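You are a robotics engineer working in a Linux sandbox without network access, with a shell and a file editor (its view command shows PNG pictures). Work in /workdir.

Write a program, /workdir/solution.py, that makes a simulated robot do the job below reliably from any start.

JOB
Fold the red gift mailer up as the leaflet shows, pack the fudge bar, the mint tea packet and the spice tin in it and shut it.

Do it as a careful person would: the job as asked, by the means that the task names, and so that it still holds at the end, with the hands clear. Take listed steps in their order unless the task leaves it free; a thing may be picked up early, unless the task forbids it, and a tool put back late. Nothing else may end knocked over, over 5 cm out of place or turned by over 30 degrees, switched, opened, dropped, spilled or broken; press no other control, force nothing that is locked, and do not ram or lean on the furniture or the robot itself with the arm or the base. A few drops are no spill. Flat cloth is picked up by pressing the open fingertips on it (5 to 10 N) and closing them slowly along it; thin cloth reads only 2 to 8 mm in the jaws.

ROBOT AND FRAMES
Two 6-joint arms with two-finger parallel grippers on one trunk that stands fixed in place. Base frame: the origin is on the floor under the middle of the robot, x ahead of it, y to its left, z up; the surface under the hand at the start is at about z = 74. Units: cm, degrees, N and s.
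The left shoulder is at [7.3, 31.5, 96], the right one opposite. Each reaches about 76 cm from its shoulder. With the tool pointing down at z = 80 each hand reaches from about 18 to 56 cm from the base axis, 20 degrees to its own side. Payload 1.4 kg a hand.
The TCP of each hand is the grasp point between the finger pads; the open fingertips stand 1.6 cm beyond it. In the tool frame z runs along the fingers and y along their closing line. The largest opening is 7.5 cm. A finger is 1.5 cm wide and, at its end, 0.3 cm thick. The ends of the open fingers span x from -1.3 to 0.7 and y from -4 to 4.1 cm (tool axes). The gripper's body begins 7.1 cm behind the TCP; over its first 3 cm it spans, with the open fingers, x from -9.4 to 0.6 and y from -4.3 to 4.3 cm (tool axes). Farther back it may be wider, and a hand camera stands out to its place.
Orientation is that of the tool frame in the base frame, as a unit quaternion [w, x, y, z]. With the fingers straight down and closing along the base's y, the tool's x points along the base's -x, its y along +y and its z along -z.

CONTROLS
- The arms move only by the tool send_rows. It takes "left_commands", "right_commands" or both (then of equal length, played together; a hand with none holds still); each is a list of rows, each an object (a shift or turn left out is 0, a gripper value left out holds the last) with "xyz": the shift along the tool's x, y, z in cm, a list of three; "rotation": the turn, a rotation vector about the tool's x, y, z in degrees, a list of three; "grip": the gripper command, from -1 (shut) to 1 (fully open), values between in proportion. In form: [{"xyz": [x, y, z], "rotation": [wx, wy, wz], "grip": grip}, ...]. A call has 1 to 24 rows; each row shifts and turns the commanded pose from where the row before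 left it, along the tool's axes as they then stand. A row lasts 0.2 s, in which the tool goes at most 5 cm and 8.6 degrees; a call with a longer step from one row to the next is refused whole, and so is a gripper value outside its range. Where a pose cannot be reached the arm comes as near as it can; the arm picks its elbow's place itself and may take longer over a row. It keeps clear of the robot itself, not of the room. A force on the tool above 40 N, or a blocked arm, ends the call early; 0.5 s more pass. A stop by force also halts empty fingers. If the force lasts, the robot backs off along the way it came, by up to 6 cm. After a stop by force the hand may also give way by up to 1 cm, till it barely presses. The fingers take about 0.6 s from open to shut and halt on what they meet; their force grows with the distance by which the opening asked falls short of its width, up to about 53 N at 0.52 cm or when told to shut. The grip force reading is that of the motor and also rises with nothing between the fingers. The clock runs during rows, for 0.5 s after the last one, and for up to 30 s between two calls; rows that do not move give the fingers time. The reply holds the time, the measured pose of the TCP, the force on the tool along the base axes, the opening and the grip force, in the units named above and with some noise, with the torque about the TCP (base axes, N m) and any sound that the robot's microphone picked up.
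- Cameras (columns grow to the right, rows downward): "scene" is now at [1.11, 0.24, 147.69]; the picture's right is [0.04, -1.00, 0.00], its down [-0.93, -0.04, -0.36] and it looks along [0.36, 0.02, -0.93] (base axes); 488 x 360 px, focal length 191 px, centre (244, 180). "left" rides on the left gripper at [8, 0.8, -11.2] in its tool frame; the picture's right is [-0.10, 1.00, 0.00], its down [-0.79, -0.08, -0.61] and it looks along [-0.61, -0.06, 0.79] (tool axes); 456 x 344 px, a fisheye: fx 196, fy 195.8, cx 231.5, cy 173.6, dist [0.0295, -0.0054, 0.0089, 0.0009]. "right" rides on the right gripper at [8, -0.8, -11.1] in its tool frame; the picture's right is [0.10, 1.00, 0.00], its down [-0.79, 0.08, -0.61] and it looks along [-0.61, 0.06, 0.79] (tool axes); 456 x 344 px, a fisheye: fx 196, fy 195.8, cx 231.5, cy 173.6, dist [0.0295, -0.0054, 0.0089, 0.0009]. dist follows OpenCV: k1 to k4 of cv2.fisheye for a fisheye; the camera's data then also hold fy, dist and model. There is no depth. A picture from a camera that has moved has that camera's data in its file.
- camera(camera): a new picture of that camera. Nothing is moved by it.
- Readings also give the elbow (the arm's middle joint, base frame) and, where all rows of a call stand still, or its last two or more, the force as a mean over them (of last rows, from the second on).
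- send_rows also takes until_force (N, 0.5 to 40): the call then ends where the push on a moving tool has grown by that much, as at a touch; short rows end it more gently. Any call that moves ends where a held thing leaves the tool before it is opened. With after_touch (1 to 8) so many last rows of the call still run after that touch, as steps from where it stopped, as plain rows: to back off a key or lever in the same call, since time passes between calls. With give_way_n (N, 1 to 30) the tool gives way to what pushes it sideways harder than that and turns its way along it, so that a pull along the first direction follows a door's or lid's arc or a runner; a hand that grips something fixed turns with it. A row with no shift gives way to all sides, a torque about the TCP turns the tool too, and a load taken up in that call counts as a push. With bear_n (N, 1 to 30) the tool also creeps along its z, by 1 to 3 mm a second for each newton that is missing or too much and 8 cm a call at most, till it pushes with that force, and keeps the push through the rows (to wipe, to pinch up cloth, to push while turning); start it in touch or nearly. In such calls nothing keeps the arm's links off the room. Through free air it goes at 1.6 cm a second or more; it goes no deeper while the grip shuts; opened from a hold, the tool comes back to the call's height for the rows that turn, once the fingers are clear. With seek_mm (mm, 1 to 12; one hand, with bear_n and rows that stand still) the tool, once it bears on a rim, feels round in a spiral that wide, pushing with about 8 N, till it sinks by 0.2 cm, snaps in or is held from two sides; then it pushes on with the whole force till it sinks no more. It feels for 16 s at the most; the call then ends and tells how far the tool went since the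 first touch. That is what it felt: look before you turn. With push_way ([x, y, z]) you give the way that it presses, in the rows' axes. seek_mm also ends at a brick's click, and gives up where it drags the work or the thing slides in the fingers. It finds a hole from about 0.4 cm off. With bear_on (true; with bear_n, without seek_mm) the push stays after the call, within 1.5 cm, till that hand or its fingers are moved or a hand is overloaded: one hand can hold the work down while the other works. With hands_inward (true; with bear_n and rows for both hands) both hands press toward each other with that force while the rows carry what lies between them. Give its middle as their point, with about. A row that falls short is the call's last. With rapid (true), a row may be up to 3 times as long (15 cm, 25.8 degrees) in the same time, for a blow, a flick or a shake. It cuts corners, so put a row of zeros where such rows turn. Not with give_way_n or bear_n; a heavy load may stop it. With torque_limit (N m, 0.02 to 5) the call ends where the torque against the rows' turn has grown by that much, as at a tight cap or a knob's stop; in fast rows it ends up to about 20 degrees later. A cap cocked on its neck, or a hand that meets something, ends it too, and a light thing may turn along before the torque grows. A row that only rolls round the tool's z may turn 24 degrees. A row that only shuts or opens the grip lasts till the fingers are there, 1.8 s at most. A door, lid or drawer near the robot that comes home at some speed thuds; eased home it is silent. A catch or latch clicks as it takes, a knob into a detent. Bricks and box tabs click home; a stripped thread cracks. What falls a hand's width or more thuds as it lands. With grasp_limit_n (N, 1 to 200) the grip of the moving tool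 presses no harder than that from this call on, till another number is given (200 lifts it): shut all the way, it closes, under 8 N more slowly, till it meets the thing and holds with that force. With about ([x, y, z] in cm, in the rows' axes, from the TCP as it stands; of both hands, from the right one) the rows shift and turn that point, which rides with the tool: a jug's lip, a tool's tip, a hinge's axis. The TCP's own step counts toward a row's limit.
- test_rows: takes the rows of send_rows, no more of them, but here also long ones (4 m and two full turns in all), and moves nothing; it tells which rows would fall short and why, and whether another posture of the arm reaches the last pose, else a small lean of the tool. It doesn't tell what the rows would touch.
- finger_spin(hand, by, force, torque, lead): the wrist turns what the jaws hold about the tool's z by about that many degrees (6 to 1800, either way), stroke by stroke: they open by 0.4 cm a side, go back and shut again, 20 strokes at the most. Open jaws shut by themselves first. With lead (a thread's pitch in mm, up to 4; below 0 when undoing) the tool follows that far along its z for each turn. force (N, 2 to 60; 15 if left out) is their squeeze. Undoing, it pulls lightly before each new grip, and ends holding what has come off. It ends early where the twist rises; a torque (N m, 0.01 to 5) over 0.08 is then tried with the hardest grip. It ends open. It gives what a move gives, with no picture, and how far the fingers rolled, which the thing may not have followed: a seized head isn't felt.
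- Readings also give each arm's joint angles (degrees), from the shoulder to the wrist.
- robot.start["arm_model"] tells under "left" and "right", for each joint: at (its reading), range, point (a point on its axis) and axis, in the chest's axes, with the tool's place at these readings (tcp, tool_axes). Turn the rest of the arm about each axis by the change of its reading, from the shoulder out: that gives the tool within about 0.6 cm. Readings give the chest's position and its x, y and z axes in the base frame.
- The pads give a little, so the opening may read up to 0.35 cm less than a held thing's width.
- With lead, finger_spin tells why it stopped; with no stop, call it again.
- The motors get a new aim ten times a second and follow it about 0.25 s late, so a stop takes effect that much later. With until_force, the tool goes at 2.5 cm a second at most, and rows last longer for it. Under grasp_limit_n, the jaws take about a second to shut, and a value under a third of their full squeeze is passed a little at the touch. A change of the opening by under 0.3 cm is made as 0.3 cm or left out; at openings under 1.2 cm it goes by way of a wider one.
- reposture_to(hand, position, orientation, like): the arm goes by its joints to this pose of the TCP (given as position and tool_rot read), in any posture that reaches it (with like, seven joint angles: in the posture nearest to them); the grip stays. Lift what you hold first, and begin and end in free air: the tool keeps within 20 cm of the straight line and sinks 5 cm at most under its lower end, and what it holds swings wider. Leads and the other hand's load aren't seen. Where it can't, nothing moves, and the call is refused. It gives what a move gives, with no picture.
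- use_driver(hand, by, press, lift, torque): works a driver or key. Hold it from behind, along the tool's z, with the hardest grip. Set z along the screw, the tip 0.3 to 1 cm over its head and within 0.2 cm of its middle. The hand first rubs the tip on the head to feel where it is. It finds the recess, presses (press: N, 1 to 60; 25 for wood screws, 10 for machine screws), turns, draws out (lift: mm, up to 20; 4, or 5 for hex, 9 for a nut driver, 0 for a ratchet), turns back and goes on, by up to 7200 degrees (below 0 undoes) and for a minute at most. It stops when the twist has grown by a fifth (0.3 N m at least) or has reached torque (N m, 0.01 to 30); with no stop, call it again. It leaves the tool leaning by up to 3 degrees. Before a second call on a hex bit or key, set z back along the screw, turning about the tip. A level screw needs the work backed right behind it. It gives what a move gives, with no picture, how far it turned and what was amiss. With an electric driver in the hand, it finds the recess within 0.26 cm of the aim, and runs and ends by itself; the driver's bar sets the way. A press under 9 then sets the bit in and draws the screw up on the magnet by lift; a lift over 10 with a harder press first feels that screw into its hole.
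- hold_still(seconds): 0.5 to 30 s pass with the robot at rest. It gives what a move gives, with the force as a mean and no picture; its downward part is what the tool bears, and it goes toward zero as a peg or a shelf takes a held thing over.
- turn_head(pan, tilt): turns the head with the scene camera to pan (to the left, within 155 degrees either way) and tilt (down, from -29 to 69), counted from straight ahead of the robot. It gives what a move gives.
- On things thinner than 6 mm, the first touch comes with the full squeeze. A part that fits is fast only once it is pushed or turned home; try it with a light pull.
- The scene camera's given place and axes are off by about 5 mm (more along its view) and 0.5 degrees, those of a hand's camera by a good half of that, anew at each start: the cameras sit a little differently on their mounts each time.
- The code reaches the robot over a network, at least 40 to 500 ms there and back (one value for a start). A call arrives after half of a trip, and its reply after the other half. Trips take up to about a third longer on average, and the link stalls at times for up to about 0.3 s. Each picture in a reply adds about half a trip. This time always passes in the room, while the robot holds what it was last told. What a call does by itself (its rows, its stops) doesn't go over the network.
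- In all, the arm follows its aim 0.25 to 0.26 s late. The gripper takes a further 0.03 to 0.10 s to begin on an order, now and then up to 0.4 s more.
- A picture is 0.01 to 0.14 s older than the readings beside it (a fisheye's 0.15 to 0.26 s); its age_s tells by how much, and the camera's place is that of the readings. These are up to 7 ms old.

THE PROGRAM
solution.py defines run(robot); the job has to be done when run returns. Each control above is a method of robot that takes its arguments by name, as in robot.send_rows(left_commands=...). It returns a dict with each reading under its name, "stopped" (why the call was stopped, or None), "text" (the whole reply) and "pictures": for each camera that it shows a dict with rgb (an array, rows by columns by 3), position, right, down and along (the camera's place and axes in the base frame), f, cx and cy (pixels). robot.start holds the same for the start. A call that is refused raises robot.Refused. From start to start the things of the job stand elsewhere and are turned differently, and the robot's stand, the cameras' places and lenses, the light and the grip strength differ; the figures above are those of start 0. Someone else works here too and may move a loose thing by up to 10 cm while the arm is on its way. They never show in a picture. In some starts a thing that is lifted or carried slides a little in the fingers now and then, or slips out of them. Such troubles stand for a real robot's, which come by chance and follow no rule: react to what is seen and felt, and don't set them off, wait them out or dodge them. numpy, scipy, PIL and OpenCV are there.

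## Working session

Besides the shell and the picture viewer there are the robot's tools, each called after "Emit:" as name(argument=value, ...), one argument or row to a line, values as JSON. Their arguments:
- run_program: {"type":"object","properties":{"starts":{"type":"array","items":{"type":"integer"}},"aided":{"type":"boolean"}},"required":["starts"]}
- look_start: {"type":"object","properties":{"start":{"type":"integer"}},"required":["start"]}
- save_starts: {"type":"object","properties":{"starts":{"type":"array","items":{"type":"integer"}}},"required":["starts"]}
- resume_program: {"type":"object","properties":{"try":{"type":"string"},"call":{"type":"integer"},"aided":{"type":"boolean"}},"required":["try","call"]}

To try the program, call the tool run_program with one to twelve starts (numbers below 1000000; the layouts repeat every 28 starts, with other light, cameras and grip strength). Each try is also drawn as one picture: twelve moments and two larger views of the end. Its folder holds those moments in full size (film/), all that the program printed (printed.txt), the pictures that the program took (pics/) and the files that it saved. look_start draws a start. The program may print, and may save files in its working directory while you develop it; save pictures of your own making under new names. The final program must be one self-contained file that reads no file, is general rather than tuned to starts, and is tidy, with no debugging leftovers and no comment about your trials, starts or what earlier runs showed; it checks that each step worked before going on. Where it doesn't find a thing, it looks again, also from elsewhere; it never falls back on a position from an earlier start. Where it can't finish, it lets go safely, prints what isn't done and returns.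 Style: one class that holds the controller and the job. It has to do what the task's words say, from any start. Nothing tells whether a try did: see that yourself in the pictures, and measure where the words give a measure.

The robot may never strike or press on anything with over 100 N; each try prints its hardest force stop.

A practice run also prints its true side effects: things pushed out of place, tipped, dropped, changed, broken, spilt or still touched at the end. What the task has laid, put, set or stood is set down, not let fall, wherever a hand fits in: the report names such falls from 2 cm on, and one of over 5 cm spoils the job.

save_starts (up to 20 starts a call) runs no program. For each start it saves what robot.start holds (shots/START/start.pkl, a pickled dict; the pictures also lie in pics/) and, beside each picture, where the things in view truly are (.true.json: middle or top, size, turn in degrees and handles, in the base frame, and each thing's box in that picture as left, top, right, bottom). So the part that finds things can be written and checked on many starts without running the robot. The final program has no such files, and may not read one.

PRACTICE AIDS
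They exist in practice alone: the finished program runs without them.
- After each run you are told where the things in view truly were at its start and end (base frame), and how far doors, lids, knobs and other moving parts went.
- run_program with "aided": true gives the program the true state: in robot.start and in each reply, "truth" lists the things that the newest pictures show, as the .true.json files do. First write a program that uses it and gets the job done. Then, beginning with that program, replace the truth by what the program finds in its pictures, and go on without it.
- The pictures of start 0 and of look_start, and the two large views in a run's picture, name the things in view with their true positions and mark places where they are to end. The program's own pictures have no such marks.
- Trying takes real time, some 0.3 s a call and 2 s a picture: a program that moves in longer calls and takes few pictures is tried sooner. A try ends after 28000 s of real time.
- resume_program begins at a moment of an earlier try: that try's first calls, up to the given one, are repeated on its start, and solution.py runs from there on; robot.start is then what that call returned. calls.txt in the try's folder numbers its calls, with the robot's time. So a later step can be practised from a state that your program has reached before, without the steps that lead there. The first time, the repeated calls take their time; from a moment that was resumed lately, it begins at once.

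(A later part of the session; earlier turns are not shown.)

Emit:
run_program(
  starts=[0,1,6,7,10,14,15,19,23,24,25,27],
  aided=true,
)

```text
start 0: the program ran to its end; ended at 64 s after 45 calls; force stops 0; side effects: none; picture: runs/071_start0/film.png
truly, at the start (base frame, cm): red gift mailer middle [32.0, 9.2, 74.1], turned -108.0 degrees; fudge bar middle [42.1, 36.6, 74.9], turned 139.0 degrees; red gift mailer inside top [32.4, 9.0, 74.3], turned -108.0 degrees; mint tea packet middle [54.6, 30.0, 74.9], turned -149.0 degrees; spice tin middle [58.2, -20.1, 74.9], turned -178.0 degrees; red gift mailer right outer wall middle [28.0, -3.2, 74.1], turned to -0.0 degrees (shut 90.0, open 0.0); red gift mailer right wall top middle [26.8, -7.0, 74.1], turned to 0.0 degrees (shut 90.0, open 0.0); red gift mailer right inner wall middle [25.6, -10.7, 74.1], turned to 0.0 degrees (shut 90.0, open 0.0); red gift mailer right front ear middle [19.7, 1.0, 74.1], turned to -0.0 degrees (shut 90.0, open 0.0); red gift mailer right back ear middle [37.2, -4.6, 74.1], turned to 0.0 degrees (shut 90.0, open 0.0); red gift mailer front wall middle [23.2, 12.0, 74.1], turned to -0.0 degrees (shut 90.0, open 0.0); red gift mailer back wall middle [40.9, 6.3, 74.1], turned to -0.0 degrees (shut 90.0, open 0.0); red gift mailer right lid wing middle [46.2, -6.9, 74.1], turned to 0.0 degrees (shut 90.0, open 0.0); red gift mailer lid middle [49.6, 3.5, 74.1], turned to -0.0 degrees (shut 90.0, open 0.0); red gift mailer left front ear middle [26.8, 22.9, 74.1], turned to -0.0 degrees (shut 90.0, open 0.0); red gift mailer left outer wall middle [36.0, 21.5, 74.1], turned to -0.0 degrees (shut 90.0, open 0.0)
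truly, at the end (base frame, cm): red gift mailer middle [32.0, 9.2, 74.1], turned -108.0 degrees; fudge bar middle [42.1, 36.6, 74.9], turned 139.0 degrees; red gift mailer inside top [32.4, 9.0, 74.3], turned -108.0 degrees; mint tea packet middle [54.6, 30.0, 74.9], turned -149.0 degrees; spice tin middle [58.2, -20.1, 74.9], turned -178.0 degrees; red gift mailer left inner wall middle [38.5, 29.1, 74.1], turned to 0.0 degrees (shut 90.0, open 0.0); red gift mailer left wall top middle [37.2, 25.3, 74.1], turned to 0.0 degrees (shut 90.0, open 0.0); red gift mailer left front ear middle [26.8, 22.9, 74.1], turned to -0.0 degrees (shut 90.0, open 0.0); red gift mailer left outer wall middle [36.0, 21.5, 74.1], turned to -0.0 degrees (shut 90.0, open 0.0); red gift mailer left back ear middle [44.3, 17.3, 74.1], turned to 0.0 degrees (shut 90.0, open 0.0); red gift mailer right inner wall middle [25.6, -10.7, 74.1], turned to 0.0 degrees (shut 90.0, open 0.0); red gift mailer front wall middle [23.2, 12.0, 74.1], turned to -0.0 degrees (shut 90.0, open 0.0); red gift mailer right wall top middle [26.8, -7.0, 74.1], turned to 0.0 degrees (shut 90.0, open 0.0); red gift mailer left lid wing middle [52.9, 13.9, 74.1], turned to 0.0 degrees (shut 90.0, open 0.0); red gift mailer right back ear middle [37.2, -4.6, 74.1], turned to 0.0 degrees (shut 90.0, open 0.0); red gift mailer back wall middle [40.9, 6.3, 74.1], turned to -0.0 degrees (shut 90.0, open 0.0)
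truly, parts that move: red gift mailer right outer wall turns from 90 (shut) to 0 (open) degrees: -0 at the start, -0 to -0 on the way, -0 at the end; red gift mailer right wall top turns from 90 (shut) to 0 (open) degrees: 0 at the start, 0 to 0 on the way, 0 at the end; red gift mailer right inner wall turns from 90 (shut) to 0 (open) degrees: 0 at the start, 0 to 0 on the way, 0 at the end; red gift mailer right front ear turns from 90 (shut) to 0 (open) degrees: -0 at the start, -0 to -0 on the way, -0 at the end; red gift mailer right back ear turns from 90 (shut) to 0 (open) degrees: 0 at the start, 0 to 0 on the way, 0 at the end; red gift mailer front wall turns from 90 (shut) to 0 (open) degrees: -0 at the start, -0 to -0 on the way, -0 at the end; red gift mailer back wall turns from 90 (shut) to 0 (open) degrees: -0 at the start, -0 to -0 on the way, -0 at the end; red gift mailer right lid wing turns from 90 (shut) to 0 (open) degrees: 0 at the start, 0 to 0 on the way, 0 at the end

start 1: the program ran to its end; ended at 59 s after 45 calls; force stops 0; side effects: none; picture: runs/071_start1/film.png
truly, at the start (base frame, cm): red gift mailer middle [37.6, -14.2, 74.1], turned 31.0 degrees; fudge bar middle [45.9, 25.7, 74.9], turned -28.0 degrees; red gift mailer inside top [37.4, -13.9, 74.3], turned 31.0 degrees; mint tea packet middle [32.8, 25.8, 74.9], turned -66.0 degrees; spice tin middle [37.2, -45.2, 74.9], turned 127.0 degrees; red gift mailer left outer wall middle [26.5, -21.0, 74.1], turned to -0.0 degrees (shut 90.0, open 0.0); red gift mailer left back ear middle [23.0, -12.4, 74.1], turned to 0.0 degrees (shut 90.0, open 0.0); red gift mailer left wall top middle [23.1, -23.1, 74.1], turned to 0.0 degrees (shut 90.0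, open 0.0); red gift mailer right lid wing middle [37.4, 7.1, 74.1], turned to 0.0 degrees (shut 90.0, open 0.0); red gift mailer back wall middle [32.8, -6.3, 74.1], turned to -0.0 degrees (shut 90.0, open 0.0); red gift mailer tuck flap middle [23.5, 9.0, 74.1], turned to -0.0 degrees (shut 90.0, open 0.0); red gift mailer left front ear middle [32.5, -28.1, 74.1], turned to -0.0 degrees (shut 90.0, open 0.0); red gift mailer left inner wall middle [19.7, -25.1, 74.1], turned to 0.0 degrees (shut 90.0, open 0.0); red gift mailer lid middle [28.1, 1.5, 74.1], turned to -0.0 degrees (shut 90.0, open 0.0); red gift mailer front wall middle [42.4, -22.2, 74.1], turned to 0.0 degrees (shut 90.0, open 0.0); red gift mailer left lid wing middle [18.8, -4.2, 74.1], turned to 0.0 degrees (shut 90.0, open 0.0)
truly, at the end (base frame, cm): red gift mailer middle [37.6, -14.2, 74.1], turned 31.0 degrees; fudge bar middle [45.9, 25.7, 74.9], turned -28.0 degrees; red gift mailer inside top [37.4, -13.9, 74.3], turned 31.0 degrees; mint tea packet middle [32.8, 25.8, 74.9], turned -66.0 degrees; spice tin middle [37.2, -45.2, 74.9], turned 127.0 degrees; red gift mailer left front ear middle [32.5, -28.1, 74.1], turned to -0.0 degrees (shut 90.0, open 0.0); red gift mailer left inner wall middle [19.7, -25.1, 74.1], turned to 0.0 degrees (shut 90.0, open 0.0); red gift mailer left wall top middle [23.1, -23.1, 74.1], turned to 0.0 degrees (shut 90.0, open 0.0); red gift mailer left outer wall middle [26.5, -21.0, 74.1], turned to -0.0 degrees (shut 90.0, open 0.0); red gift mailer front wall middle [42.4, -22.2, 74.1], turned to 0.0 degrees (shut 90.0, open 0.0); red gift mailer left back ear middle [23.0, -12.4, 74.1], turned to 0.0 degrees (shut 90.0, open 0.0); red gift mailer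 tuck flap middle [23.5, 9.0, 74.1], turned to -0.0 degrees (shut 90.0, open 0.0); red gift mailer right front ear middle [52.2, -16.1, 74.1], turned to -0.0 degrees (shut 90.0, open 0.0); red gift mailer right lid wing middle [37.4, 7.1, 74.1], turned to 0.0 degrees (shut 90.0, open 0.0); red gift mailer back wall middle [32.8, -6.3, 74.1], turned to -0.0 degrees (shut 90.0, open 0.0); red gift mailer left lid wing middle [18.8, -4.2, 74.1], turned to 0.0 degrees (shut 90.0, open 0.0)
truly, parts that move: red gift mailer left outer wall turns from 90 (shut) to 0 (open) degrees: -0 at the start, -0 to -0 on the way, -0 at the end; red gift mailer left back ear turns from 90 (shut) to 0 (open) degrees: 0 at the start, 0 to 0 on the way, 0 at the end; red gift mailer left wall top turns from 90 (shut) to 0 (open) degrees: 0 at the start, 0 to 0 on the way, 0 at the end; red gift mailer right lid wing turns from 90 (shut) to 0 (open) degrees: 0 at the start, 0 to 0 on the way, 0 at the end; red gift mailer back wall turns from 90 (shut) to 0 (open) degrees: -0 at the start, -0 to -0 on the way, -0 at the end; red gift mailer tuck flap turns from 90 (shut) to 0 (open) degrees: -0 at the start, -0 to -0 on the way, -0 at the end; red gift mailer left front ear turns from 90 (shut) to 0 (open) degrees: -0 at the start, -0 to -0 on the way, -0 at the end; red gift mailer left inner wall turns from 90 (shut) to 0 (open) degrees: 0 at the start, 0 to 0 on the way, 0 at the end

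start 6: the program ran to its end; ended at 26 s after 18 calls; force stops 0; side effects: none; picture: runs/071_start6/film.png
truly, at the start (base frame, cm): red gift mailer middle [48.0, -14.6, 74.1], turned -140.0 degrees; fudge bar middle [53.0, 24.5, 74.9], turned 93.0 degrees; red gift mailer inside top [48.2, -14.9, 74.3], turned -140.0 degrees; mint tea packet middle [70.3, 13.3, 74.9], turned 30.0 degrees; spice tin middle [41.9, -40.2, 74.9], turned 91.0 degrees; red gift mailer right inner wall middle [32.0, -28.1, 74.1], turned to 0.0 degrees (shut 90.0, open 0.0); red gift mailer right wall top middle [35.0, -25.5, 74.1], turned to 0.0 degrees (shut 90.0, open 0.0); red gift mailer right outer wall middle [38.1, -23.0, 74.1], turned to -0.0 degrees (shut 90.0, open 0.0); red gift mailer right front ear middle [33.3, -15.0, 74.1], turned to -0.0 degrees (shut 90.0, open 0.0); red gift mailer right back ear middle [45.1, -29.0, 74.1], turned to 0.0 degrees (shut 90.0, open 0.0); red gift mailer front wall middle [42.0, -7.5, 74.1], turned to 0.0 degrees (shut 90.0, open 0.0); red gift mailer left front ear middle [50.8, -0.1, 74.1], turned to -0.0 degrees (shut 90.0, open 0.0); red gift mailer back wall middle [54.0, -21.7, 74.1], turned to -0.0 degrees (shut 90.0, open 0.0); red gift mailer right lid wing middle [51.6, -35.7, 74.1], turned to 0.0 degrees (shut 90.0, open 0.0); red gift mailer lid middle [59.9, -28.6, 74.1], turned to -0.0 degrees (shut 90.0, open 0.0); red gift mailer left outer wall middle [57.9, -6.1, 74.1], turned to -0.0 degrees (shut 90.0, open 0.0)
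truly, at the end (base frame, cm): red gift mailer middle [48.0, -14.6, 74.1], turned -140.0 degrees; fudge bar middle [53.0, 24.5, 74.9], turned 93.0 degrees; red gift mailer inside top [48.2, -14.9, 74.3], turned -140.0 degrees; mint tea packet middle [70.3, 13.3, 74.9], turned 30.0 degrees; spice tin middle [41.9, -40.2, 74.9], turned 91.0 degrees; red gift mailer front wall middle [42.0, -7.5, 74.1], turned to 0.0 degrees (shut 90.0, open 0.0); red gift mailer left front ear middle [50.8, -0.1, 74.1], turned to -0.0 degrees (shut 90.0, open 0.0); red gift mailer right front ear middle [33.3, -15.0, 74.1], turned to -0.0 degrees (shut 90.0, open 0.0); red gift mailer left outer wall middle [57.9, -6.1, 74.1], turned to -0.0 degrees (shut 90.0, open 0.0); red gift mailer right outer wall middle [38.1, -23.0, 74.1], turned to -0.0 degrees (shut 90.0, open 0.0); red gift mailer left wall top middle [60.9, -3.6, 74.1], turned to 0.0 degrees (shut 90.0, open 0.0); red gift mailer back wall middle [54.0, -21.7, 74.1], turned to -0.0 degrees (shut 90.0, open 0.0); red gift mailer right inner wall middle [32.0, -28.1, 74.1], turned to 0.0 degrees (shut 90.0, open 0.0); red gift mailer left back ear middle [62.7, -14.1, 74.1], turned to 0.0 degrees (shut 90.0, open 0.0); red gift mailer right wall top middle [35.0, -25.5, 74.1], turned to 0.0 degrees (shut 90.0, open 0.0); red gift mailer left inner wall middle [63.9, -1.0, 74.1], turned to 0.0 degrees (shut 90.0, open 0.0)
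truly, parts that move: red gift mailer right inner wall turns from 90 (shut) to 0 (open) degrees: 0 at the start, 0 to 0 on the way, 0 at the end; red gift mailer right wall top turns from 90 (shut) to 0 (open) degrees: 0 at the start, 0 to 0 on the way, 0 at the end; red gift mailer right outer wall turns from 90 (shut) to 0 (open) degrees: -0 at the start, -0 to -0 on the way, -0 at the end; red gift mailer right front ear turns from 90 (shut) to 0 (open) degrees: -0 at the start, -0 to -0 on the way, -0 at the end; red gift mailer right back ear turns from 90 (shut) to 0 (open) degrees: 0 at the start, 0 to 0 on the way, 0 at the end; red gift mailer front wall turns from 90 (shut) to 0 (open) degrees: 0 at the start, 0 to 0 on the way, 0 at the end; red gift mailer left front ear turns from 90 (shut) to 0 (open) degrees: -0 at the start, -0 to -0 on the way, -0 at the end; red gift mailer back wall turns from 90 (shut) to 0 (open) degrees: -0 at the start, -0 to -0 on the way, -0 at the end

start 7: the program ran to its end; ended at 62 s after 45 calls; force stops 0; side effects: none; picture: runs/071_start7/film.png
truly, at the start (base frame, cm): red gift mailer middle [37.2, 5.1, 74.1], turned 50.0 degrees; fudge bar middle [31.4, 36.1, 74.9], turned 80.0 degrees; red gift mailer inside top [36.9, 5.3, 74.3], turned 50.0 degrees; mint tea packet middle [58.8, 31.1, 74.9], turned 135.0 degrees; spice tin middle [50.6, -18.1, 74.9], turned 26.0 degrees; red gift mailer left wall top middle [26.2, -7.9, 74.1], turned to 0.0 degrees (shut 90.0, open 0.0); red gift mailer left outer wall middle [28.8, -4.9, 74.1], turned to -0.0 degrees (shut 90.0, open 0.0); red gift mailer left inner wall middle [23.7, -10.9, 74.1], turned to 0.0 degrees (shut 90.0, open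 0.0); red gift mailer left back ear middle [22.8, 2.2, 74.1], turned to 0.0 degrees (shut 90.0, open 0.0); red gift mailer left front ear middle [36.8, -9.6, 74.1], turned to -0.0 degrees (shut 90.0, open 0.0); red gift mailer right lid wing middle [30.2, 25.3, 74.1], turned to 0.0 degrees (shut 90.0, open 0.0); red gift mailer right back ear middle [37.6, 19.8, 74.1], turned to 0.0 degrees (shut 90.0, open 0.0); red gift mailer lid middle [23.1, 17.0, 74.1], turned to -0.0 degrees (shut 90.0, open 0.0); red gift mailer back wall middle [30.1, 11.1, 74.1], turned to -0.0 degrees (shut 90.0, open 0.0); red gift mailer left lid wing middle [16.1, 8.6, 74.1], turned to 0.0 degrees (shut 90.0, open 0.0); red gift mailer tuck flap middle [16.4, 22.6, 74.1], turned to -0.0 degrees (shut 90.0, open 0.0)
truly, at the end (base frame, cm): red gift mailer middle [37.2, 5.1, 74.1], turned 50.0 degrees; fudge bar middle [31.4, 36.1, 74.9], turned 80.0 degrees; red gift mailer inside top [36.9, 5.3, 74.3], turned 50.0 degrees; mint tea packet middle [58.8, 31.1, 74.9], turned 135.0 degrees; spice tin middle [50.6, -18.1, 74.9], turned 26.0 degrees; red gift mailer right lid wing middle [30.2, 25.3, 74.1], turned to 0.0 degrees (shut 90.0, open 0.0); red gift mailer tuck flap middle [16.4, 22.6, 74.1], turned to -0.0 degrees (shut 90.0, open 0.0); red gift mailer right back ear middle [37.6, 19.8, 74.1], turned to 0.0 degrees (shut 90.0, open 0.0); red gift mailer lid middle [23.1, 17.0, 74.1], turned to -0.0 degrees (shut 90.0, open 0.0); red gift mailer right inner wall middle [50.7, 21.0, 74.1], turned to 0.0 degrees (shut 90.0, open 0.0); red gift mailer right wall top middle [48.1, 18.1, 74.1], turned to 0.0 degrees (shut 90.0, open 0.0); red gift mailer back wall middle [30.1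, 11.1, 74.1], turned to -0.0 degrees (shut 90.0, open 0.0); red gift mailer right outer wall middle [45.6, 15.0, 74.1], turned to -0.0 degrees (shut 90.0, open 0.0); red gift mailer left inner wall middle [23.7, -10.9, 74.1], turned to 0.0 degrees (shut 90.0, open 0.0); red gift mailer left front ear middle [36.8, -9.6, 74.1], turned to -0.0 degrees (shut 90.0, open 0.0); red gift mailer left wall top middle [26.2, -7.9, 74.1], turned to 0.0 degrees (shut 90.0, open 0.0)
truly, parts that move: red gift mailer left wall top turns from 90 (shut) to 0 (open) degrees: 0 at the start, 0 to 0 on the way, 0 at the end; red gift mailer left outer wall turns from 90 (shut) to 0 (open) degrees: -0 at the start, -0 to -0 on the way, -0 at the end; red gift mailer left inner wall turns from 90 (shut) to 0 (open) degrees: 0 at the start, 0 to 0 on the way, 0 at the end; red gift mailer left back ear turns from 90 (shut) to 0 (open) degrees: 0 at the start, 0 to 0 on the way, 0 at the end; red gift mailer left front ear turns from 90 (shut) to 0 (open) degrees: -0 at the start, -0 to -0 on the way, -0 at the end; red gift mailer right lid wing turns from 90 (shut) to 0 (open) degrees: 0 at the start, 0 to 0 on the way, 0 at the end; red gift mailer right back ear turns from 90 (shut) to 0 (open) degrees: 0 at the start, 0 to 0 on the way, 0 at the end; red gift mailer lid turns from 90 (shut) to 0 (open) degrees: -0 at the start, -0 to -0 on the way, -0 at the end

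start 10: the program ran to its end; ended at 45 s after 34 calls; force stops 0; side effects: none; picture: runs/071_start10/film.png
truly, at the start (base frame, cm): red gift mailer middle [48.2, 1.4, 74.1], turned -3.0 degrees; fudge bar middle [48.0, 46.8, 74.9], turned -93.0 degrees; red gift mailer inside top [48.2, 1.8, 74.3], turned -3.0 degrees; mint tea packet middle [30.1, 43.9, 74.9], turned -156.0 degrees; spice tin middle [48.5, -20.3, 74.9], turned 95.0 degrees; red gift mailer left lid wing middle [38.2, 20.3, 74.1], turned to 0.0 degrees (shut 90.0, open 0.0); red gift mailer tuck flap middle [49.5, 28.6, 74.1], turned to -0.0 degrees (shut 90.0, open 0.0); red gift mailer lid middle [49.1, 19.9, 74.1], turned to -0.0 degrees (shut 90.0, open 0.0); red gift mailer left back ear middle [37.1, 11.2, 74.1], turned to 0.0 degrees (shut 90.0, open 0.0); red gift mailer back wall middle [48.6, 10.7, 74.1], turned to -0.0 degrees (shut 90.0, open 0.0); red gift mailer left wall top middle [31.2, 2.3, 74.1], turned to 0.0 degrees (shut 90.0, open 0.0); red gift mailer left outer wall middle [35.2, 2.1, 74.1], turned to -0.0 degrees (shut 90.0, open 0.0); red gift mailer left inner wall middle [27.3, 2.5, 74.1], turned to 0.0 degrees (shut 90.0, open 0.0); red gift mailer right lid wing middle [60.0, 19.3, 74.1], turned to 0.0 degrees (shut 90.0, open 0.0); red gift mailer right back ear middle [60.1, 10.0, 74.1], turned to 0.0 degrees (shut 90.0, open 0.0); red gift mailer left front ear middle [36.2, -7.1, 74.1], turned to -0.0 degrees (shut 90.0, open 0.0)
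truly, at the end (base frame, cm): red gift mailer middle [48.2, 1.4, 74.1], turned -3.0 degrees; fudge bar middle [48.0, 46.8, 74.9], turned -93.0 degrees; red gift mailer inside top [48.2, 1.8, 74.3], turned -3.0 degrees; mint tea packet middle [30.1, 43.9, 74.9], turned -156.0 degrees; spice tin middle [48.5, -20.3, 74.9], turned 95.0 degrees; red gift mailer left outer wall middle [35.2, 2.1, 74.1], turned to -0.0 degrees (shut 90.0, open 0.0); red gift mailer left back ear middle [37.1, 11.2, 74.1], turned to 0.0 degrees (shut 90.0, open 0.0); red gift mailer back wall middle [48.6, 10.7, 74.1], turned to -0.0 degrees (shut 90.0, open 0.0); red gift mailer left wall top middle [31.2, 2.3, 74.1], turned to 0.0 degrees (shut 90.0, open 0.0); red gift mailer left front ear middle [36.2, -7.1, 74.1], turned to -0.0 degrees (shut 90.0, open 0.0); red gift mailer front wall middle [47.7, -7.8, 74.1], turned to 0.0 degrees (shut 90.0, open 0.0); red gift mailer left inner wall middle [27.3, 2.5, 74.1], turned to 0.0 degrees (shut 90.0, open 0.0); red gift mailer left lid wing middle [38.2, 20.3, 74.1], turned to 0.0 degrees (shut 90.0, open 0.0); red gift mailer lid middle [49.1, 19.9, 74.1], turned to -0.0 degrees (shut 90.0, open 0.0); red gift mailer right back ear middle [60.1, 10.0, 74.1], turned to 0.0 degrees (shut 90.0, open 0.0); red gift mailer right outer wall middle [61.2, 0.8, 74.1], turned to -0.0 degrees (shut 90.0, open 0.0)
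truly, parts that move: red gift mailer left lid wing turns from 90 (shut) to 0 (open) degrees: 0 at the start, 0 to 0 on the way, 0 at the end; red gift mailer tuck flap turns from 90 (shut) to 0 (open) degrees: -0 at the start, -0 to -0 on the way, -0 at the end; red gift mailer lid turns from 90 (shut) to 0 (open) degrees: -0 at the start, -0 to -0 on the way, -0 at the end; red gift mailer left back ear turns from 90 (shut) to 0 (open) degrees: 0 at the start, 0 to 0 on the way, 0 at the end; red gift mailer back wall turns from 90 (shut) to 0 (open) degrees: -0 at the start, -0 to -0 on the way, -0 at the end; red gift mailer left wall top turns from 90 (shut) to 0 (open) degrees: 0 at the start, 0 to 0 on the way, 0 at the end; red gift mailer left outer wall turns from 90 (shut) to 0 (open) degrees: -0 at the start, -0 to -0 on the way, -0 at the end; red gift mailer left inner wall turns from 90 (shut) to 0 (open) degrees: 0 at the start, 0 to 0 on the way, 0 at the end

start 14: the program ran to its end; ended at 59 s after 45 calls; force stops 0; side effects: none; picture: runs/071_start14/film.png
truly, at the start (base frame, cm): red gift mailer middle [35.0, 14.7, 74.1], turned -106.0 degrees; fudge bar middle [50.7, 35.3, 74.9], turned 100.0 degrees; red gift mailer inside top [35.4, 14.6, 74.3], turned -106.0 degrees; mint tea packet middle [60.4, 35.7, 74.9], turned -116.0 degrees; spice tin middle [54.7, -12.0, 74.9], turned -172.0 degrees; red gift mailer right wall top middle [30.4, -1.6, 74.1], turned to 0.0 degrees (shut 90.0, open 0.0); red gift mailer left front ear middle [29.3, 28.3, 74.1], turned to -0.0 degrees (shut 90.0, open 0.0); red gift mailer right outer wall middle [31.5, 2.2, 74.1], turned to -0.0 degrees (shut 90.0, open 0.0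); red gift mailer right front ear middle [23.1, 6.1, 74.1], turned to -0.0 degrees (shut 90.0, open 0.0); red gift mailer right inner wall middle [29.3, -5.4, 74.1], turned to 0.0 degrees (shut 90.0, open 0.0); red gift mailer left outer wall middle [38.5, 27.3, 74.1], turned to -0.0 degrees (shut 90.0, open 0.0); red gift mailer front wall middle [26.1, 17.3, 74.1], turned to -0.0 degrees (shut 90.0, open 0.0); red gift mailer left wall top middle [39.6, 31.1, 74.1], turned to 0.0 degrees (shut 90.0, open 0.0); red gift mailer right back ear middle [40.7, 1.2, 74.1], turned to 0.0 degrees (shut 90.0, open 0.0); red gift mailer left inner wall middle [40.7, 34.9, 74.1], turned to 0.0 degrees (shut 90.0, open 0.0); red gift mailer left back ear middle [46.9, 23.3, 74.1], turned to 0.0 degrees (shut 90.0, open 0.0)
truly, at the end (base frame, cm): red gift mailer middle [35.0, 14.7, 74.1], turned -106.0 degrees; fudge bar middle [50.7, 35.3, 74.9], turned 100.0 degrees; red gift mailer inside top [35.4, 14.6, 74.3], turned -106.0 degrees; mint tea packet middle [60.4, 35.7, 74.9], turned -116.0 degrees; spice tin middle [54.7, -12.0, 74.9], turned -172.0 degrees; red gift mailer left inner wall middle [40.7, 34.9, 74.1], turned to 0.0 degrees (shut 90.0, open 0.0); red gift mailer left front ear middle [29.3, 28.3, 74.1], turned to -0.0 degrees (shut 90.0, open 0.0); red gift mailer left wall top middle [39.6, 31.1, 74.1], turned to 0.0 degrees (shut 90.0, open 0.0); red gift mailer left outer wall middle [38.5, 27.3, 74.1], turned to -0.0 degrees (shut 90.0, open 0.0); red gift mailer front wall middle [26.1, 17.3, 74.1], turned to -0.0 degrees (shut 90.0, open 0.0); red gift mailer left back ear middle [46.9, 23.3, 74.1], turned to 0.0 degrees (shut 90.0, open 0.0);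 red gift mailer back wall middle [44.0, 12.2, 74.1], turned to -0.0 degrees (shut 90.0, open 0.0); red gift mailer left lid wing middle [55.7, 20.3, 74.1], turned to 0.0 degrees (shut 90.0, open 0.0); red gift mailer right front ear middle [23.1, 6.1, 74.1], turned to -0.0 degrees (shut 90.0, open 0.0); red gift mailer right inner wall middle [29.3, -5.4, 74.1], turned to 0.0 degrees (shut 90.0, open 0.0)
truly, parts that move: red gift mailer right wall top turns from 90 (shut) to 0 (open) degrees: 0 at the start, 0 to 0 on the way, 0 at the end; red gift mailer left front ear turns from 90 (shut) to 0 (open) degrees: -0 at the start, -0 to -0 on the way, -0 at the end; red gift mailer right outer wall turns from 90 (shut) to 0 (open) degrees: -0 at the start, -0 to -0 on the way, -0 at the end; red gift mailer right front ear turns from 90 (shut) to 0 (open) degrees: -0 at the start, -0 to -0 on the way, -0 at the end; red gift mailer right inner wall turns from 90 (shut) to 0 (open) degrees: 0 at the start, 0 to 0 on the way, 0 at the end; red gift mailer left outer wall turns from 90 (shut) to 0 (open) degrees: -0 at the start, -0 to -0 on the way, -0 at the end; red gift mailer front wall turns from 90 (shut) to 0 (open) degrees: -0 at the start, -0 to -0 on the way, -0 at the end; red gift mailer left wall top turns from 90 (shut) to 0 (open) degrees: 0 at the start, 0 to 0 on the way, 0 at the end

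start 15: the program ran to its end; ended at 23 s after 18 calls; force stops 0; side effects: none; picture: runs/071_start15/film.png
truly, at the start (base frame, cm): red gift mailer middle [46.0, -11.8, 74.1], turned -16.0 degrees; fudge bar middle [48.9, 29.1, 74.9], turned 6.0 degrees; red gift mailer inside top [46.1, -11.4, 74.3], turned -16.0 degrees; mint tea packet middle [29.6, 7.9, 74.9], turned -122.0 degrees; spice tin middle [40.5, -31.5, 74.9], turned 31.0 degrees; red gift mailer left front ear middle [32.4, -17.3, 74.1], turned to -0.0 degrees (shut 90.0, open 0.0); red gift mailer left lid wing middle [40.8, 8.9, 74.1], turned to 0.0 degrees (shut 90.0, open 0.0); red gift mailer front wall middle [43.4, -20.7, 74.1], turned to 0.0 degrees (shut 90.0, open 0.0); red gift mailer left back ear middle [37.6, 0.2, 74.1], turned to 0.0 degrees (shut 90.0, open 0.0); red gift mailer left outer wall middle [33.6, -8.1, 74.1], turned to -0.0 degrees (shut 90.0, open 0.0); red gift mailer left wall top middle [29.7, -7.0, 74.1], turned to 0.0 degrees (shut 90.0, open 0.0); red gift mailer left inner wall middle [26.0, -5.9, 74.1], turned to 0.0 degrees (shut 90.0, open 0.0); red gift mailer lid middle [51.2, 5.9, 74.1], turned to -0.0 degrees (shut 90.0, open 0.0); red gift mailer back wall middle [48.7, -2.9, 74.1], turned to -0.0 degrees (shut 90.0, open 0.0); red gift mailer right front ear middle [54.5, -23.8, 74.1], turned to -0.0 degrees (shut 90.0, open 0.0); red gift mailer tuck flap middle [53.7, 14.3, 74.1], turned to -0.0 degrees (shut 90.0, open 0.0)
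truly, at the end (base frame, cm): red gift mailer middle [46.0, -11.8, 74.1], turned -16.0 degrees; fudge bar middle [48.9, 29.1, 74.9], turned 6.0 degrees; red gift mailer inside top [46.1, -11.4, 74.3], turned -16.0 degrees; mint tea packet middle [29.6, 7.9, 74.9], turned -122.0 degrees; spice tin middle [40.5, -31.5, 74.9], turned 31.0 degrees; red gift mailer back wall middle [48.7, -2.9, 74.1], turned to -0.0 degrees (shut 90.0, open 0.0); red gift mailer left back ear middle [37.6, 0.2, 74.1], turned to 0.0 degrees (shut 90.0, open 0.0); red gift mailer left outer wall middle [33.6, -8.1, 74.1], turned to -0.0 degrees (shut 90.0, open 0.0); red gift mailer left wall top middle [29.7, -7.0, 74.1], turned to 0.0 degrees (shut 90.0, open 0.0); red gift mailer left lid wing middle [40.8, 8.9, 74.1], turned to 0.0 degrees (shut 90.0, open 0.0); red gift mailer lid middle [51.2, 5.9, 74.1], turned to -0.0 degrees (shut 90.0, open 0.0); red gift mailer front wall middle [43.4, -20.7, 74.1], turned to 0.0 degrees (shut 90.0, open 0.0); red gift mailer left front ear middle [32.4, -17.3, 74.1], turned to -0.0 degrees (shut 90.0, open 0.0); red gift mailer left inner wall middle [26.0, -5.9, 74.1], turned to 0.0 degrees (shut 90.0, open 0.0); red gift mailer right back ear middle [59.7, -6.3, 74.1], turned to 0.0 degrees (shut 90.0, open 0.0); red gift mailer right outer wall middle [58.5, -15.5, 74.1], turned to -0.0 degrees (shut 90.0, open 0.0)
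truly, parts that move: red gift mailer left front ear turns from 90 (shut) to 0 (open) degrees: -0 at the start, -0 to -0 on the way, -0 at the end; red gift mailer left lid wing turns from 90 (shut) to 0 (open) degrees: 0 at the start, 0 to 0 on the way, 0 at the end; red gift mailer front wall turns from 90 (shut) to 0 (open) degrees: 0 at the start, 0 to 0 on the way, 0 at the end; red gift mailer left back ear turns from 90 (shut) to 0 (open) degrees: 0 at the start, 0 to 0 on the way, 0 at the end; red gift mailer left outer wall turns from 90 (shut) to 0 (open) degrees: -0 at the start, -0 to -0 on the way, -0 at the end; red gift mailer left wall top turns from 90 (shut) to 0 (open) degrees: 0 at the start, 0 to 0 on the way, 0 at the end; red gift mailer left inner wall turns from 90 (shut) to 0 (open) degrees: 0 at the start, 0 to 0 on the way, 0 at the end; red gift mailer lid turns from 90 (shut) to 0 (open) degrees: -0 at the start, -0 to -0 on the way, -0 at the end

start 19: the program ran to its end; ended at 57 s after 45 calls; force stops 0; side effects: none; picture: runs/071_start19/film.png
truly, at the start (base frame, cm): red gift mailer middle [46.7, 1.3, 74.1], turned 160.0 degrees; fudge bar middle [40.2, 31.7, 74.9], turned -108.0 degrees; red gift mailer inside top [46.6, 0.9, 74.3], turned 160.0 degrees; mint tea packet middle [64.6, 36.3, 74.9], turned 26.0 degrees; spice tin middle [50.9, -30.6, 74.9], turned -4.0 degrees; red gift mailer right lid wing middle [30.1, -12.2, 74.1], turned to 0.0 degrees (shut 90.0, open 0.0); red gift mailer right back ear middle [32.7, -3.3, 74.1], turned to 0.0 degrees (shut 90.0, open 0.0); red gift mailer lid middle [40.3, -16.0, 74.1], turned to -0.0 degrees (shut 90.0, open 0.0); red gift mailer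 back wall middle [43.5, -7.4, 74.1], turned to -0.0 degrees (shut 90.0, open 0.0); red gift mailer right inner wall middle [27.1, 8.5, 74.1], turned to 0.0 degrees (shut 90.0, open 0.0); red gift mailer tuck flap middle [37.3, -24.2, 74.1], turned to -0.0 degrees (shut 90.0, open 0.0); red gift mailer right wall top middle [30.8, 7.2, 74.1], turned to 0.0 degrees (shut 90.0, open 0.0); red gift mailer right front ear middle [39.0, 13.9, 74.1], turned to -0.0 degrees (shut 90.0, open 0.0); red gift mailer right outer wall middle [34.5, 5.8, 74.1], turned to -0.0 degrees (shut 90.0, open 0.0); red gift mailer left lid wing middle [50.6, -19.7, 74.1], turned to 0.0 degrees (shut 90.0, open 0.0); red gift mailer left back ear middle [54.4, -11.3, 74.1], turned to 0.0 degrees (shut 90.0, open 0.0)
truly, at the end (base frame, cm): red gift mailer middle [46.7, 1.3, 74.1], turned 160.0 degrees; fudge bar middle [40.2, 31.7, 74.9], turned -108.0 degrees; red gift mailer inside top [46.6, 0.9, 74.3], turned 160.0 degrees; mint tea packet middle [64.6, 36.3, 74.9], turned 26.0 degrees; spice tin middle [50.9, -30.6, 74.9], turned -4.0 degrees; red gift mailer tuck flap middle [37.3, -24.2, 74.1], turned to -0.0 degrees (shut 90.0, open 0.0); red gift mailer lid middle [40.3, -16.0, 74.1], turned to -0.0 degrees (shut 90.0, open 0.0); red gift mailer right lid wing middle [30.1, -12.2, 74.1], turned to 0.0 degrees (shut 90.0, open 0.0); red gift mailer right front ear middle [39.0, 13.9, 74.1], turned to -0.0 degrees (shut 90.0, open 0.0); red gift mailer left lid wing middle [50.6, -19.7, 74.1], turned to 0.0 degrees (shut 90.0, open 0.0); red gift mailer right inner wall middle [27.1, 8.5, 74.1], turned to 0.0 degrees (shut 90.0, open 0.0); red gift mailer right wall top middle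 [30.8, 7.2, 74.1], turned to 0.0 degrees (shut 90.0, open 0.0); red gift mailer right outer wall middle [34.5, 5.8, 74.1], turned to -0.0 degrees (shut 90.0, open 0.0); red gift mailer back wall middle [43.5, -7.4, 74.1], turned to -0.0 degrees (shut 90.0, open 0.0); red gift mailer right back ear middle [32.7, -3.3, 74.1], turned to 0.0 degrees (shut 90.0, open 0.0); red gift mailer front wall middle [49.9, 10.0, 74.1], turned to 0.0 degrees (shut 90.0, open 0.0)
truly, parts that move: red gift mailer right lid wing turns from 90 (shut) to 0 (open) degrees: 0 at the start, 0 to 0 on the way, 0 at the end; red gift mailer right back ear turns from 90 (shut) to 0 (open) degrees: 0 at the start, 0 to 0 on the way, 0 at the end; red gift mailer lid turns from 90 (shut) to 0 (open) degrees: -0 at the start, -0 to -0 on the way, -0 at the end; red gift mailer back wall turns from 90 (shut) to 0 (open) degrees: -0 at the start, -0 to -0 on the way, -0 at the end; red gift mailer right inner wall turns from 90 (shut) to 0 (open) degrees: 0 at the start, 0 to 0 on the way, 0 at the end; red gift mailer tuck flap turns from 90 (shut) to 0 (open) degrees: -0 at the start, -0 to -0 on the way, -0 at the end; red gift mailer right wall top turns from 90 (shut) to 0 (open) degrees: 0 at the start, 0 to 0 on the way, 0 at the end; red gift mailer right front ear turns from 90 (shut) to 0 (open) degrees: -0 at the start, -0 to -0 on the way, -0 at the end

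start 23: the program ran to its end; ended at 61 s after 45 calls; force stops 0; side effects: none; picture: runs/071_start23/film.png
truly, at the start (base frame, cm): red gift mailer middle [52.8, 2.1, 74.1], turned 102.0 degrees; fudge bar middle [33.1, 22.7, 74.9], turned 168.0 degrees; red gift mailer inside top [52.4, 2.1, 74.3], turned 102.0 degrees; mint tea packet middle [44.4, 34.3, 74.9], turned 10.0 degrees; spice tin middle [40.4, -31.1, 74.9], turned 176.0 degrees; red gift mailer tuck flap middle [26.1, -3.4, 74.1], turned to -0.0 degrees (shut 90.0, open 0.0); red gift mailer right lid wing middle [32.5, 9.1, 74.1], turned to 0.0 degrees (shut 90.0, open 0.0); red gift mailer left lid wing middle [37.0, -12.3, 74.1], turned to 0.0 degrees (shut 90.0, open 0.0); red gift mailer lid middle [34.7, -1.6, 74.1], turned to -0.0 degrees (shut 90.0, open 0.0); red gift mailer right back ear middle [41.4, 11.5, 74.1], turned to 0.0 degrees (shut 90.0, open 0.0); red gift mailer right inner wall middle [48.5, 22.6, 74.1], turned to 0.0 degrees (shut 90.0, open 0.0); red gift mailer left back ear middle [46.2, -11.0, 74.1], turned to 0.0 degrees (shut 90.0, open 0.0); red gift mailer back wall middle [43.6, 0.2, 74.1], turned to -0.0 degrees (shut 90.0, open 0.0); red gift mailer right wall top middle [49.3, 18.8, 74.1], turned to 0.0 degrees (shut 90.0, open 0.0); red gift mailer right outer wall middle [50.1, 14.9, 74.1], turned to -0.0 degrees (shut 90.0, open 0.0); red gift mailer left outer wall middle [55.4, -10.6, 74.1], turned to -0.0 degrees (shut 90.0, open 0.0)
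truly, at the end (base frame, cm): red gift mailer middle [52.8, 2.1, 74.1], turned 102.0 degrees; fudge bar middle [33.1, 22.7, 74.9], turned 168.0 degrees; red gift mailer inside top [52.4, 2.1, 74.3], turned 102.0 degrees; mint tea packet middle [44.4, 34.3, 74.9], turned 10.0 degrees; spice tin middle [40.4, -31.1, 74.9], turned 176.0 degrees; red gift mailer right inner wall middle [48.5, 22.6, 74.1], turned to 0.0 degrees (shut 90.0, open 0.0); red gift mailer left lid wing middle [37.0, -12.3, 74.1], turned to 0.0 degrees (shut 90.0, open 0.0); red gift mailer right wall top middle [49.3, 18.8, 74.1], turned to 0.0 degrees (shut 90.0, open 0.0); red gift mailer right back ear middle [41.4, 11.5, 74.1], turned to 0.0 degrees (shut 90.0, open 0.0); red gift mailer right lid wing middle [32.5, 9.1, 74.1], turned to 0.0 degrees (shut 90.0, open 0.0); red gift mailer right outer wall middle [50.1, 14.9, 74.1], turned to -0.0 degrees (shut 90.0, open 0.0); red gift mailer left back ear middle [46.2, -11.0, 74.1], turned to 0.0 degrees (shut 90.0, open 0.0); red gift mailer left inner wall middle [57.1, -18.3, 74.1], turned to 0.0 degrees (shut 90.0, open 0.0); red gift mailer left wall top middle [56.2, -14.5, 74.1], turned to 0.0 degrees (shut 90.0, open 0.0); red gift mailer tuck flap middle [26.1, -3.4, 74.1], turned to -0.0 degrees (shut 90.0, open 0.0)
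truly, parts that move: red gift mailer tuck flap turns from 90 (shut) to 0 (open) degrees: -0 at the start, -0 to -0 on the way, -0 at the end; red gift mailer right lid wing turns from 90 (shut) to 0 (open) degrees: 0 at the start, 0 to 0 on the way, 0 at the end; red gift mailer left lid wing turns from 90 (shut) to 0 (open) degrees: 0 at the start, 0 to 0 on the way, 0 at the end; red gift mailer lid turns from 90 (shut) to 0 (open) degrees: -0 at the start, -0 to -0 on the way, -0 at the end; red gift mailer right back ear turns from 90 (shut) to 0 (open) degrees: 0 at the start, 0 to 0 on the way, 0 at the end; red gift mailer right inner wall turns from 90 (shut) to 0 (open) degrees: 0 at the start, 0 to 0 on the way, 0 at the end; red gift mailer left back ear turns from 90 (shut) to 0 (open) degrees: 0 at the start, 0 to 0 on the way, 0 at the end; red gift mailer back wall turns from 90 (shut) to 0 (open) degrees: -0 at the start, -0 to -0 on the way, -0 at the end

start 24: the program ran to its end; ended at 78 s after 45 calls; force stops 0; side effects: none; picture: runs/071_start24/film.png
truly, at the start (base frame, cm): red gift mailer middle [34.5, 10.2, 74.1], turned 138.0 degrees; fudge bar middle [28.2, 31.4, 74.9], turned 73.0 degrees; red gift mailer inside top [34.2, 9.9, 74.3], turned 138.0 degrees; mint tea packet middle [46.9, 28.7, 74.9], turned -53.0 degrees; spice tin middle [29.2, -29.0, 74.9], turned 83.0 degrees; red gift mailer right front ear middle [32.1, 24.7, 74.1], turned to -0.0 degrees (shut 90.0, open 0.0); red gift mailer lid middle [22.1, -3.5, 74.1], turned to -0.0 degrees (shut 90.0, open 0.0); red gift mailer left lid wing middle [30.2, -10.8, 74.1], turned to 0.0 degrees (shut 90.0, open 0.0); red gift mailer back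 wall middle [28.2, 3.3, 74.1], turned to -0.0 degrees (shut 90.0, open 0.0); red gift mailer left back ear middle [36.8, -4.3, 74.1], turned to 0.0 degrees (shut 90.0, open 0.0); red gift mailer tuck flap middle [16.2, -10.0, 74.1], turned to -0.0 degrees (shut 90.0, open 0.0); red gift mailer front wall middle [40.7, 17.1, 74.1], turned to -0.0 degrees (shut 90.0, open 0.0); red gift mailer right outer wall middle [24.8, 18.9, 74.1], turned to -0.0 degrees (shut 90.0, open 0.0); red gift mailer right wall top middle [21.9, 21.6, 74.1], turned to 0.0 degrees (shut 90.0, open 0.0); red gift mailer right inner wall middle [19.0, 24.2, 74.1], turned to 0.0 degrees (shut 90.0, open 0.0); red gift mailer right lid wing middle [14.0, 3.9, 74.1], turned to -0.0 degrees (shut 90.0, open 0.0)
truly, at the end (base frame, cm): red gift mailer middle [34.5, 10.2, 74.1], turned 138.0 degrees; fudge bar middle [28.2, 31.4, 74.9], turned 73.0 degrees; red gift mailer inside top [34.2, 9.9, 74.3], turned 138.0 degrees; mint tea packet middle [46.9, 28.7, 74.9], turned -53.0 degrees; spice tin middle [29.2, -29.0, 74.9], turned 83.0 degrees; red gift mailer right front ear middle [32.1, 24.7, 74.1], turned to -0.0 degrees (shut 90.0, open 0.0); red gift mailer right inner wall middle [19.0, 24.2, 74.1], turned to 0.0 degrees (shut 90.0, open 0.0); red gift mailer right wall top middle [21.9, 21.6, 74.1], turned to 0.0 degrees (shut 90.0, open 0.0); red gift mailer right outer wall middle [24.8, 18.9, 74.1], turned to -0.0 degrees (shut 90.0, open 0.0); red gift mailer front wall middle [40.7, 17.1, 74.1], turned to -0.0 degrees (shut 90.0, open 0.0); red gift mailer left lid wing middle [30.2, -10.8, 74.1], turned to 0.0 degrees (shut 90.0, open 0.0); red gift mailer right back ear middle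 [19.8, 11.1, 74.1], turned to -0.0 degrees (shut 90.0, open 0.0); red gift mailer tuck flap middle [16.2, -10.0, 74.1], turned to -0.0 degrees (shut 90.0, open 0.0); red gift mailer left front ear middle [49.2, 9.2, 74.1], turned to -0.0 degrees (shut 90.0, open 0.0); red gift mailer left back ear middle [36.8, -4.3, 74.1], turned to 0.0 degrees (shut 90.0, open 0.0); red gift mailer back wall middle [28.2, 3.3, 74.1], turned to -0.0 degrees (shut 90.0, open 0.0)
truly, parts that move: red gift mailer right front ear turns from 90 (shut) to 0 (open) degrees: -0 at the start, -0 to -0 on the way, -0 at the end; red gift mailer lid turns from 90 (shut) to 0 (open) degrees: -0 at the start, -0 to -0 on the way, -0 at the end; red gift mailer left lid wing turns from 90 (shut) to 0 (open) degrees: 0 at the start, 0 to 0 on the way, 0 at the end; red gift mailer back wall turns from 90 (shut) to 0 (open) degrees: -0 at the start, -0 to -0 on the way, -0 at the end; red gift mailer left back ear turns from 90 (shut) to 0 (open) degrees: 0 at the start, 0 to 0 on the way, 0 at the end; red gift mailer tuck flap turns from 90 (shut) to 0 (open) degrees: -0 at the start, -0 to -0 on the way, -0 at the end; red gift mailer front wall turns from 90 (shut) to 0 (open) degrees: -0 at the start, -0 to -0 on the way, -0 at the end; red gift mailer right outer wall turns from 90 (shut) to 0 (open) degrees: -0 at the start, -0 to -0 on the way, -0 at the end

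start 25: the program ran to its end; ended at 49 s after 34 calls; force stops 0; side effects: none; picture: runs/071_start25/film.png
truly, at the start (base frame, cm): red gift mailer middle [40.1, 8.9, 74.1], turned -83.0 degrees; fudge bar middle [74.4, 42.0, 74.9], turned -56.0 degrees; red gift mailer inside top [40.5, 8.9, 74.3], turned -83.0 degrees; mint tea packet middle [51.4, 32.5, 74.9], turned 89.0 degrees; spice tin middle [37.9, -23.2, 74.9], turned 86.0 degrees; red gift mailer right front ear middle [32.4, -3.6, 74.1], turned to -0.0 degrees (shut 90.0, open 0.0); red gift mailer front wall middle [30.9, 7.8, 74.1], turned to -0.0 degrees (shut 90.0, open 0.0); red gift mailer right outer wall middle [41.6, -4.0, 74.1], turned to -0.0 degrees (shut 90.0, open 0.0); red gift mailer right wall top middle [42.1, -8.0, 74.1], turned to 0.0 degrees (shut 90.0, open 0.0); red gift mailer right inner wall middle [42.6, -11.9, 74.1], turned to 0.0 degrees (shut 90.0, open 0.0); red gift mailer left front ear middle [29.7, 19.3, 74.1], turned to -0.0 degrees (shut 90.0, open 0.0); red gift mailer right back ear middle [50.6, -1.5, 74.1], turned to 0.0 degrees (shut 90.0, open 0.0); red gift mailer back wall middle [49.4, 9.9, 74.1], turned to -0.0 degrees (shut 90.0, open 0.0); red gift mailer left inner wall middle [37.7, 29.6, 74.1], turned to 0.0 degrees (shut 90.0, open 0.0); red gift mailer left outer wall middle [38.6, 21.8, 74.1], turned to -0.0 degrees (shut 90.0, open 0.0); red gift mailer left wall top middle [38.2, 25.7, 74.1], turned to 0.0 degrees (shut 90.0, open 0.0)
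truly, at the end (base frame, cm): red gift mailer middle [40.1, 8.9, 74.1], turned -83.0 degrees; fudge bar middle [74.4, 42.0, 74.9], turned -56.0 degrees; red gift mailer inside top [40.5, 8.9, 74.3], turned -83.0 degrees; mint tea packet middle [51.4, 32.5, 74.9], turned 89.0 degrees; red gift mailer back wall middle [49.4, 9.9, 74.1], turned to -0.0 degrees (shut 90.0, open 0.0); red gift mailer right outer wall middle [41.6, -4.0, 74.1], turned to -0.0 degrees (shut 90.0, open 0.0); red gift mailer front wall middle [30.9, 7.8, 74.1], turned to -0.0 degrees (shut 90.0, open 0.0); red gift mailer right back ear middle [50.6, -1.5, 74.1], turned to 0.0 degrees (shut 90.0, open 0.0); red gift mailer right front ear middle [32.4, -3.6, 74.1], turned to -0.0 degrees (shut 90.0, open 0.0); red gift mailer right wall top middle [42.1, -8.0, 74.1], turned to 0.0 degrees (shut 90.0, open 0.0); red gift mailer left outer wall middle [38.6, 21.8, 74.1], turned to -0.0 degrees (shut 90.0, open 0.0); red gift mailer left back ear middle [47.9, 21.4, 74.1], turned to 0.0 degrees (shut 90.0, open 0.0); red gift mailer lid middle [58.5, 11.0, 74.1], turned to -0.0 degrees (shut 90.0, open 0.0); red gift mailer left front ear middle [29.7, 19.3, 74.1], turned to -0.0 degrees (shut 90.0, open 0.0); red gift mailer right lid wing middle [59.7, 0.2, 74.1], turned to 0.0 degrees (shut 90.0, open 0.0); red gift mailer right inner wall middle [42.6, -11.9, 74.1], turned to 0.0 degrees (shut 90.0, open 0.0)
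truly, parts that move: red gift mailer right front ear turns from 90 (shut) to 0 (open) degrees: -0 at the start, -0 to -0 on the way, -0 at the end; red gift mailer front wall turns from 90 (shut) to 0 (open) degrees: -0 at the start, -0 to -0 on the way, -0 at the end; red gift mailer right outer wall turns from 90 (shut) to 0 (open) degrees: -0 at the start, -0 to -0 on the way, -0 at the end; red gift mailer right wall top turns from 90 (shut) to 0 (open) degrees: 0 at the start, 0 to 0 on the way, 0 at the end; red gift mailer right inner wall turns from 90 (shut) to 0 (open) degrees: 0 at the start, 0 to 0 on the way, 0 at the end; red gift mailer left front ear turns from 90 (shut) to 0 (open) degrees: -0 at the start, -0 to -0 on the way, -0 at the end; red gift mailer right back ear turns from 90 (shut) to 0 (open) degrees: 0 at the start, 0 to 0 on the way, 0 at the end; red gift mailer back wall turns from 90 (shut) to 0 (open) degrees: -0 at the start, -0 to -0 on the way, -0 at the end

start 27: the program ran to its end; ended at 57 s after 45 calls; force stops 0; side effects: none; picture: runs/071_start27/film.png
truly, at the start (base frame, cm): red gift mailer middle [37.8, 0.0, 74.1], turned 23.0 degrees; fudge bar middle [29.5, 40.1, 74.9], turned 15.0 degrees; red gift mailer inside top [37.7, 0.4, 74.3], turned 23.0 degrees; mint tea packet middle [45.8, 42.3, 74.9], turned 136.0 degrees; spice tin middle [27.8, -31.1, 74.9], turned 37.0 degrees; red gift mailer left outer wall middle [25.9, -5.1, 74.1], turned to -0.0 degrees (shut 90.0, open 0.0); red gift mailer tuck flap middle [27.0, 25.0, 74.1], turned to -0.0 degrees (shut 90.0, open 0.0); red gift mailer left wall top middle [22.2, -6.7, 74.1], turned to 0.0 degrees (shut 90.0, open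 0.0); red gift mailer left back ear middle [23.6, 3.9, 74.1], turned to 0.0 degrees (shut 90.0, open 0.0); red gift mailer lid middle [30.5, 17.0, 74.1], turned to -0.0 degrees (shut 90.0, open 0.0); red gift mailer left inner wall middle [18.6, -8.3, 74.1], turned to 0.0 degrees (shut 90.0, open 0.0); red gift mailer left front ear middle [30.9, -12.9, 74.1], turned to -0.0 degrees (shut 90.0, open 0.0); red gift mailer right lid wing middle [40.5, 21.3, 74.1], turned to 0.0 degrees (shut 90.0, open 0.0); red gift mailer back wall middle [34.1, 8.6, 74.1], turned to -0.0 degrees (shut 90.0, open 0.0); red gift mailer front wall middle [41.5, -8.5, 74.1], turned to 0.0 degrees (shut 90.0, open 0.0); red gift mailer left lid wing middle [20.5, 12.6, 74.1], turned to 0.0 degrees (shut 90.0, open 0.0)
truly, at the end (base frame, cm): red gift mailer middle [37.8, 0.0, 74.1], turned 23.0 degrees; fudge bar middle [29.5, 40.1, 74.9], turned 15.0 degrees; red gift mailer inside top [37.7, 0.4, 74.3], turned 23.0 degrees; mint tea packet middle [45.8, 42.3, 74.9], turned 136.0 degrees; spice tin middle [27.8, -31.1, 74.9], turned 37.0 degrees; red gift mailer tuck flap middle [27.0, 25.0, 74.1], turned to -0.0 degrees (shut 90.0, open 0.0); red gift mailer right lid wing middle [40.5, 21.3, 74.1], turned to 0.0 degrees (shut 90.0, open 0.0); red gift mailer lid middle [30.5, 17.0, 74.1], turned to -0.0 degrees (shut 90.0, open 0.0); red gift mailer left front ear middle [30.9, -12.9, 74.1], turned to -0.0 degrees (shut 90.0, open 0.0); red gift mailer left lid wing middle [20.5, 12.6, 74.1], turned to 0.0 degrees (shut 90.0, open 0.0); red gift mailer right back ear middle [44.7, 13.0, 74.1], turned to 0.0 degrees (shut 90.0, open 0.0); red gift mailer back wall middle [34.1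, 8.6, 74.1], turned to -0.0 degrees (shut 90.0, open 0.0); red gift mailer left inner wall middle [18.6, -8.3, 74.1], turned to 0.0 degrees (shut 90.0, open 0.0); red gift mailer front wall middle [41.5, -8.5, 74.1], turned to 0.0 degrees (shut 90.0, open 0.0); red gift mailer left wall top middle [22.2, -6.7, 74.1], turned to 0.0 degrees (shut 90.0, open 0.0); red gift mailer left outer wall middle [25.9, -5.1, 74.1], turned to -0.0 degrees (shut 90.0, open 0.0)
truly, parts that move: red gift mailer left outer wall turns from 90 (shut) to 0 (open) degrees: -0 at the start, -0 to -0 on the way, -0 at the end; red gift mailer tuck flap turns from 90 (shut) to 0 (open) degrees: -0 at the start, -0 to -0 on the way, -0 at the end; red gift mailer left wall top turns from 90 (shut) to 0 (open) degrees: 0 at the start, 0 to 0 on the way, 0 at the end; red gift mailer left back ear turns from 90 (shut) to 0 (open) degrees: 0 at the start, 0 to 0 on the way, 0 at the end; red gift mailer lid turns from 90 (shut) to 0 (open) degrees: -0 at the start, -0 to -0 on the way, -0 at the end; red gift mailer left inner wall turns from 90 (shut) to 0 (open) degrees: 0 at the start, 0 to 0 on the way, 0 at the end; red gift mailer left front ear turns from 90 (shut) to 0 (open) degrees: -0 at the start, -0 to -0 on the way, -0 at the end; red gift mailer right lid wing turns from 90 (shut) to 0 (open) degrees: 0 at the start, 0 to 0 on the way, 0 at the end
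```

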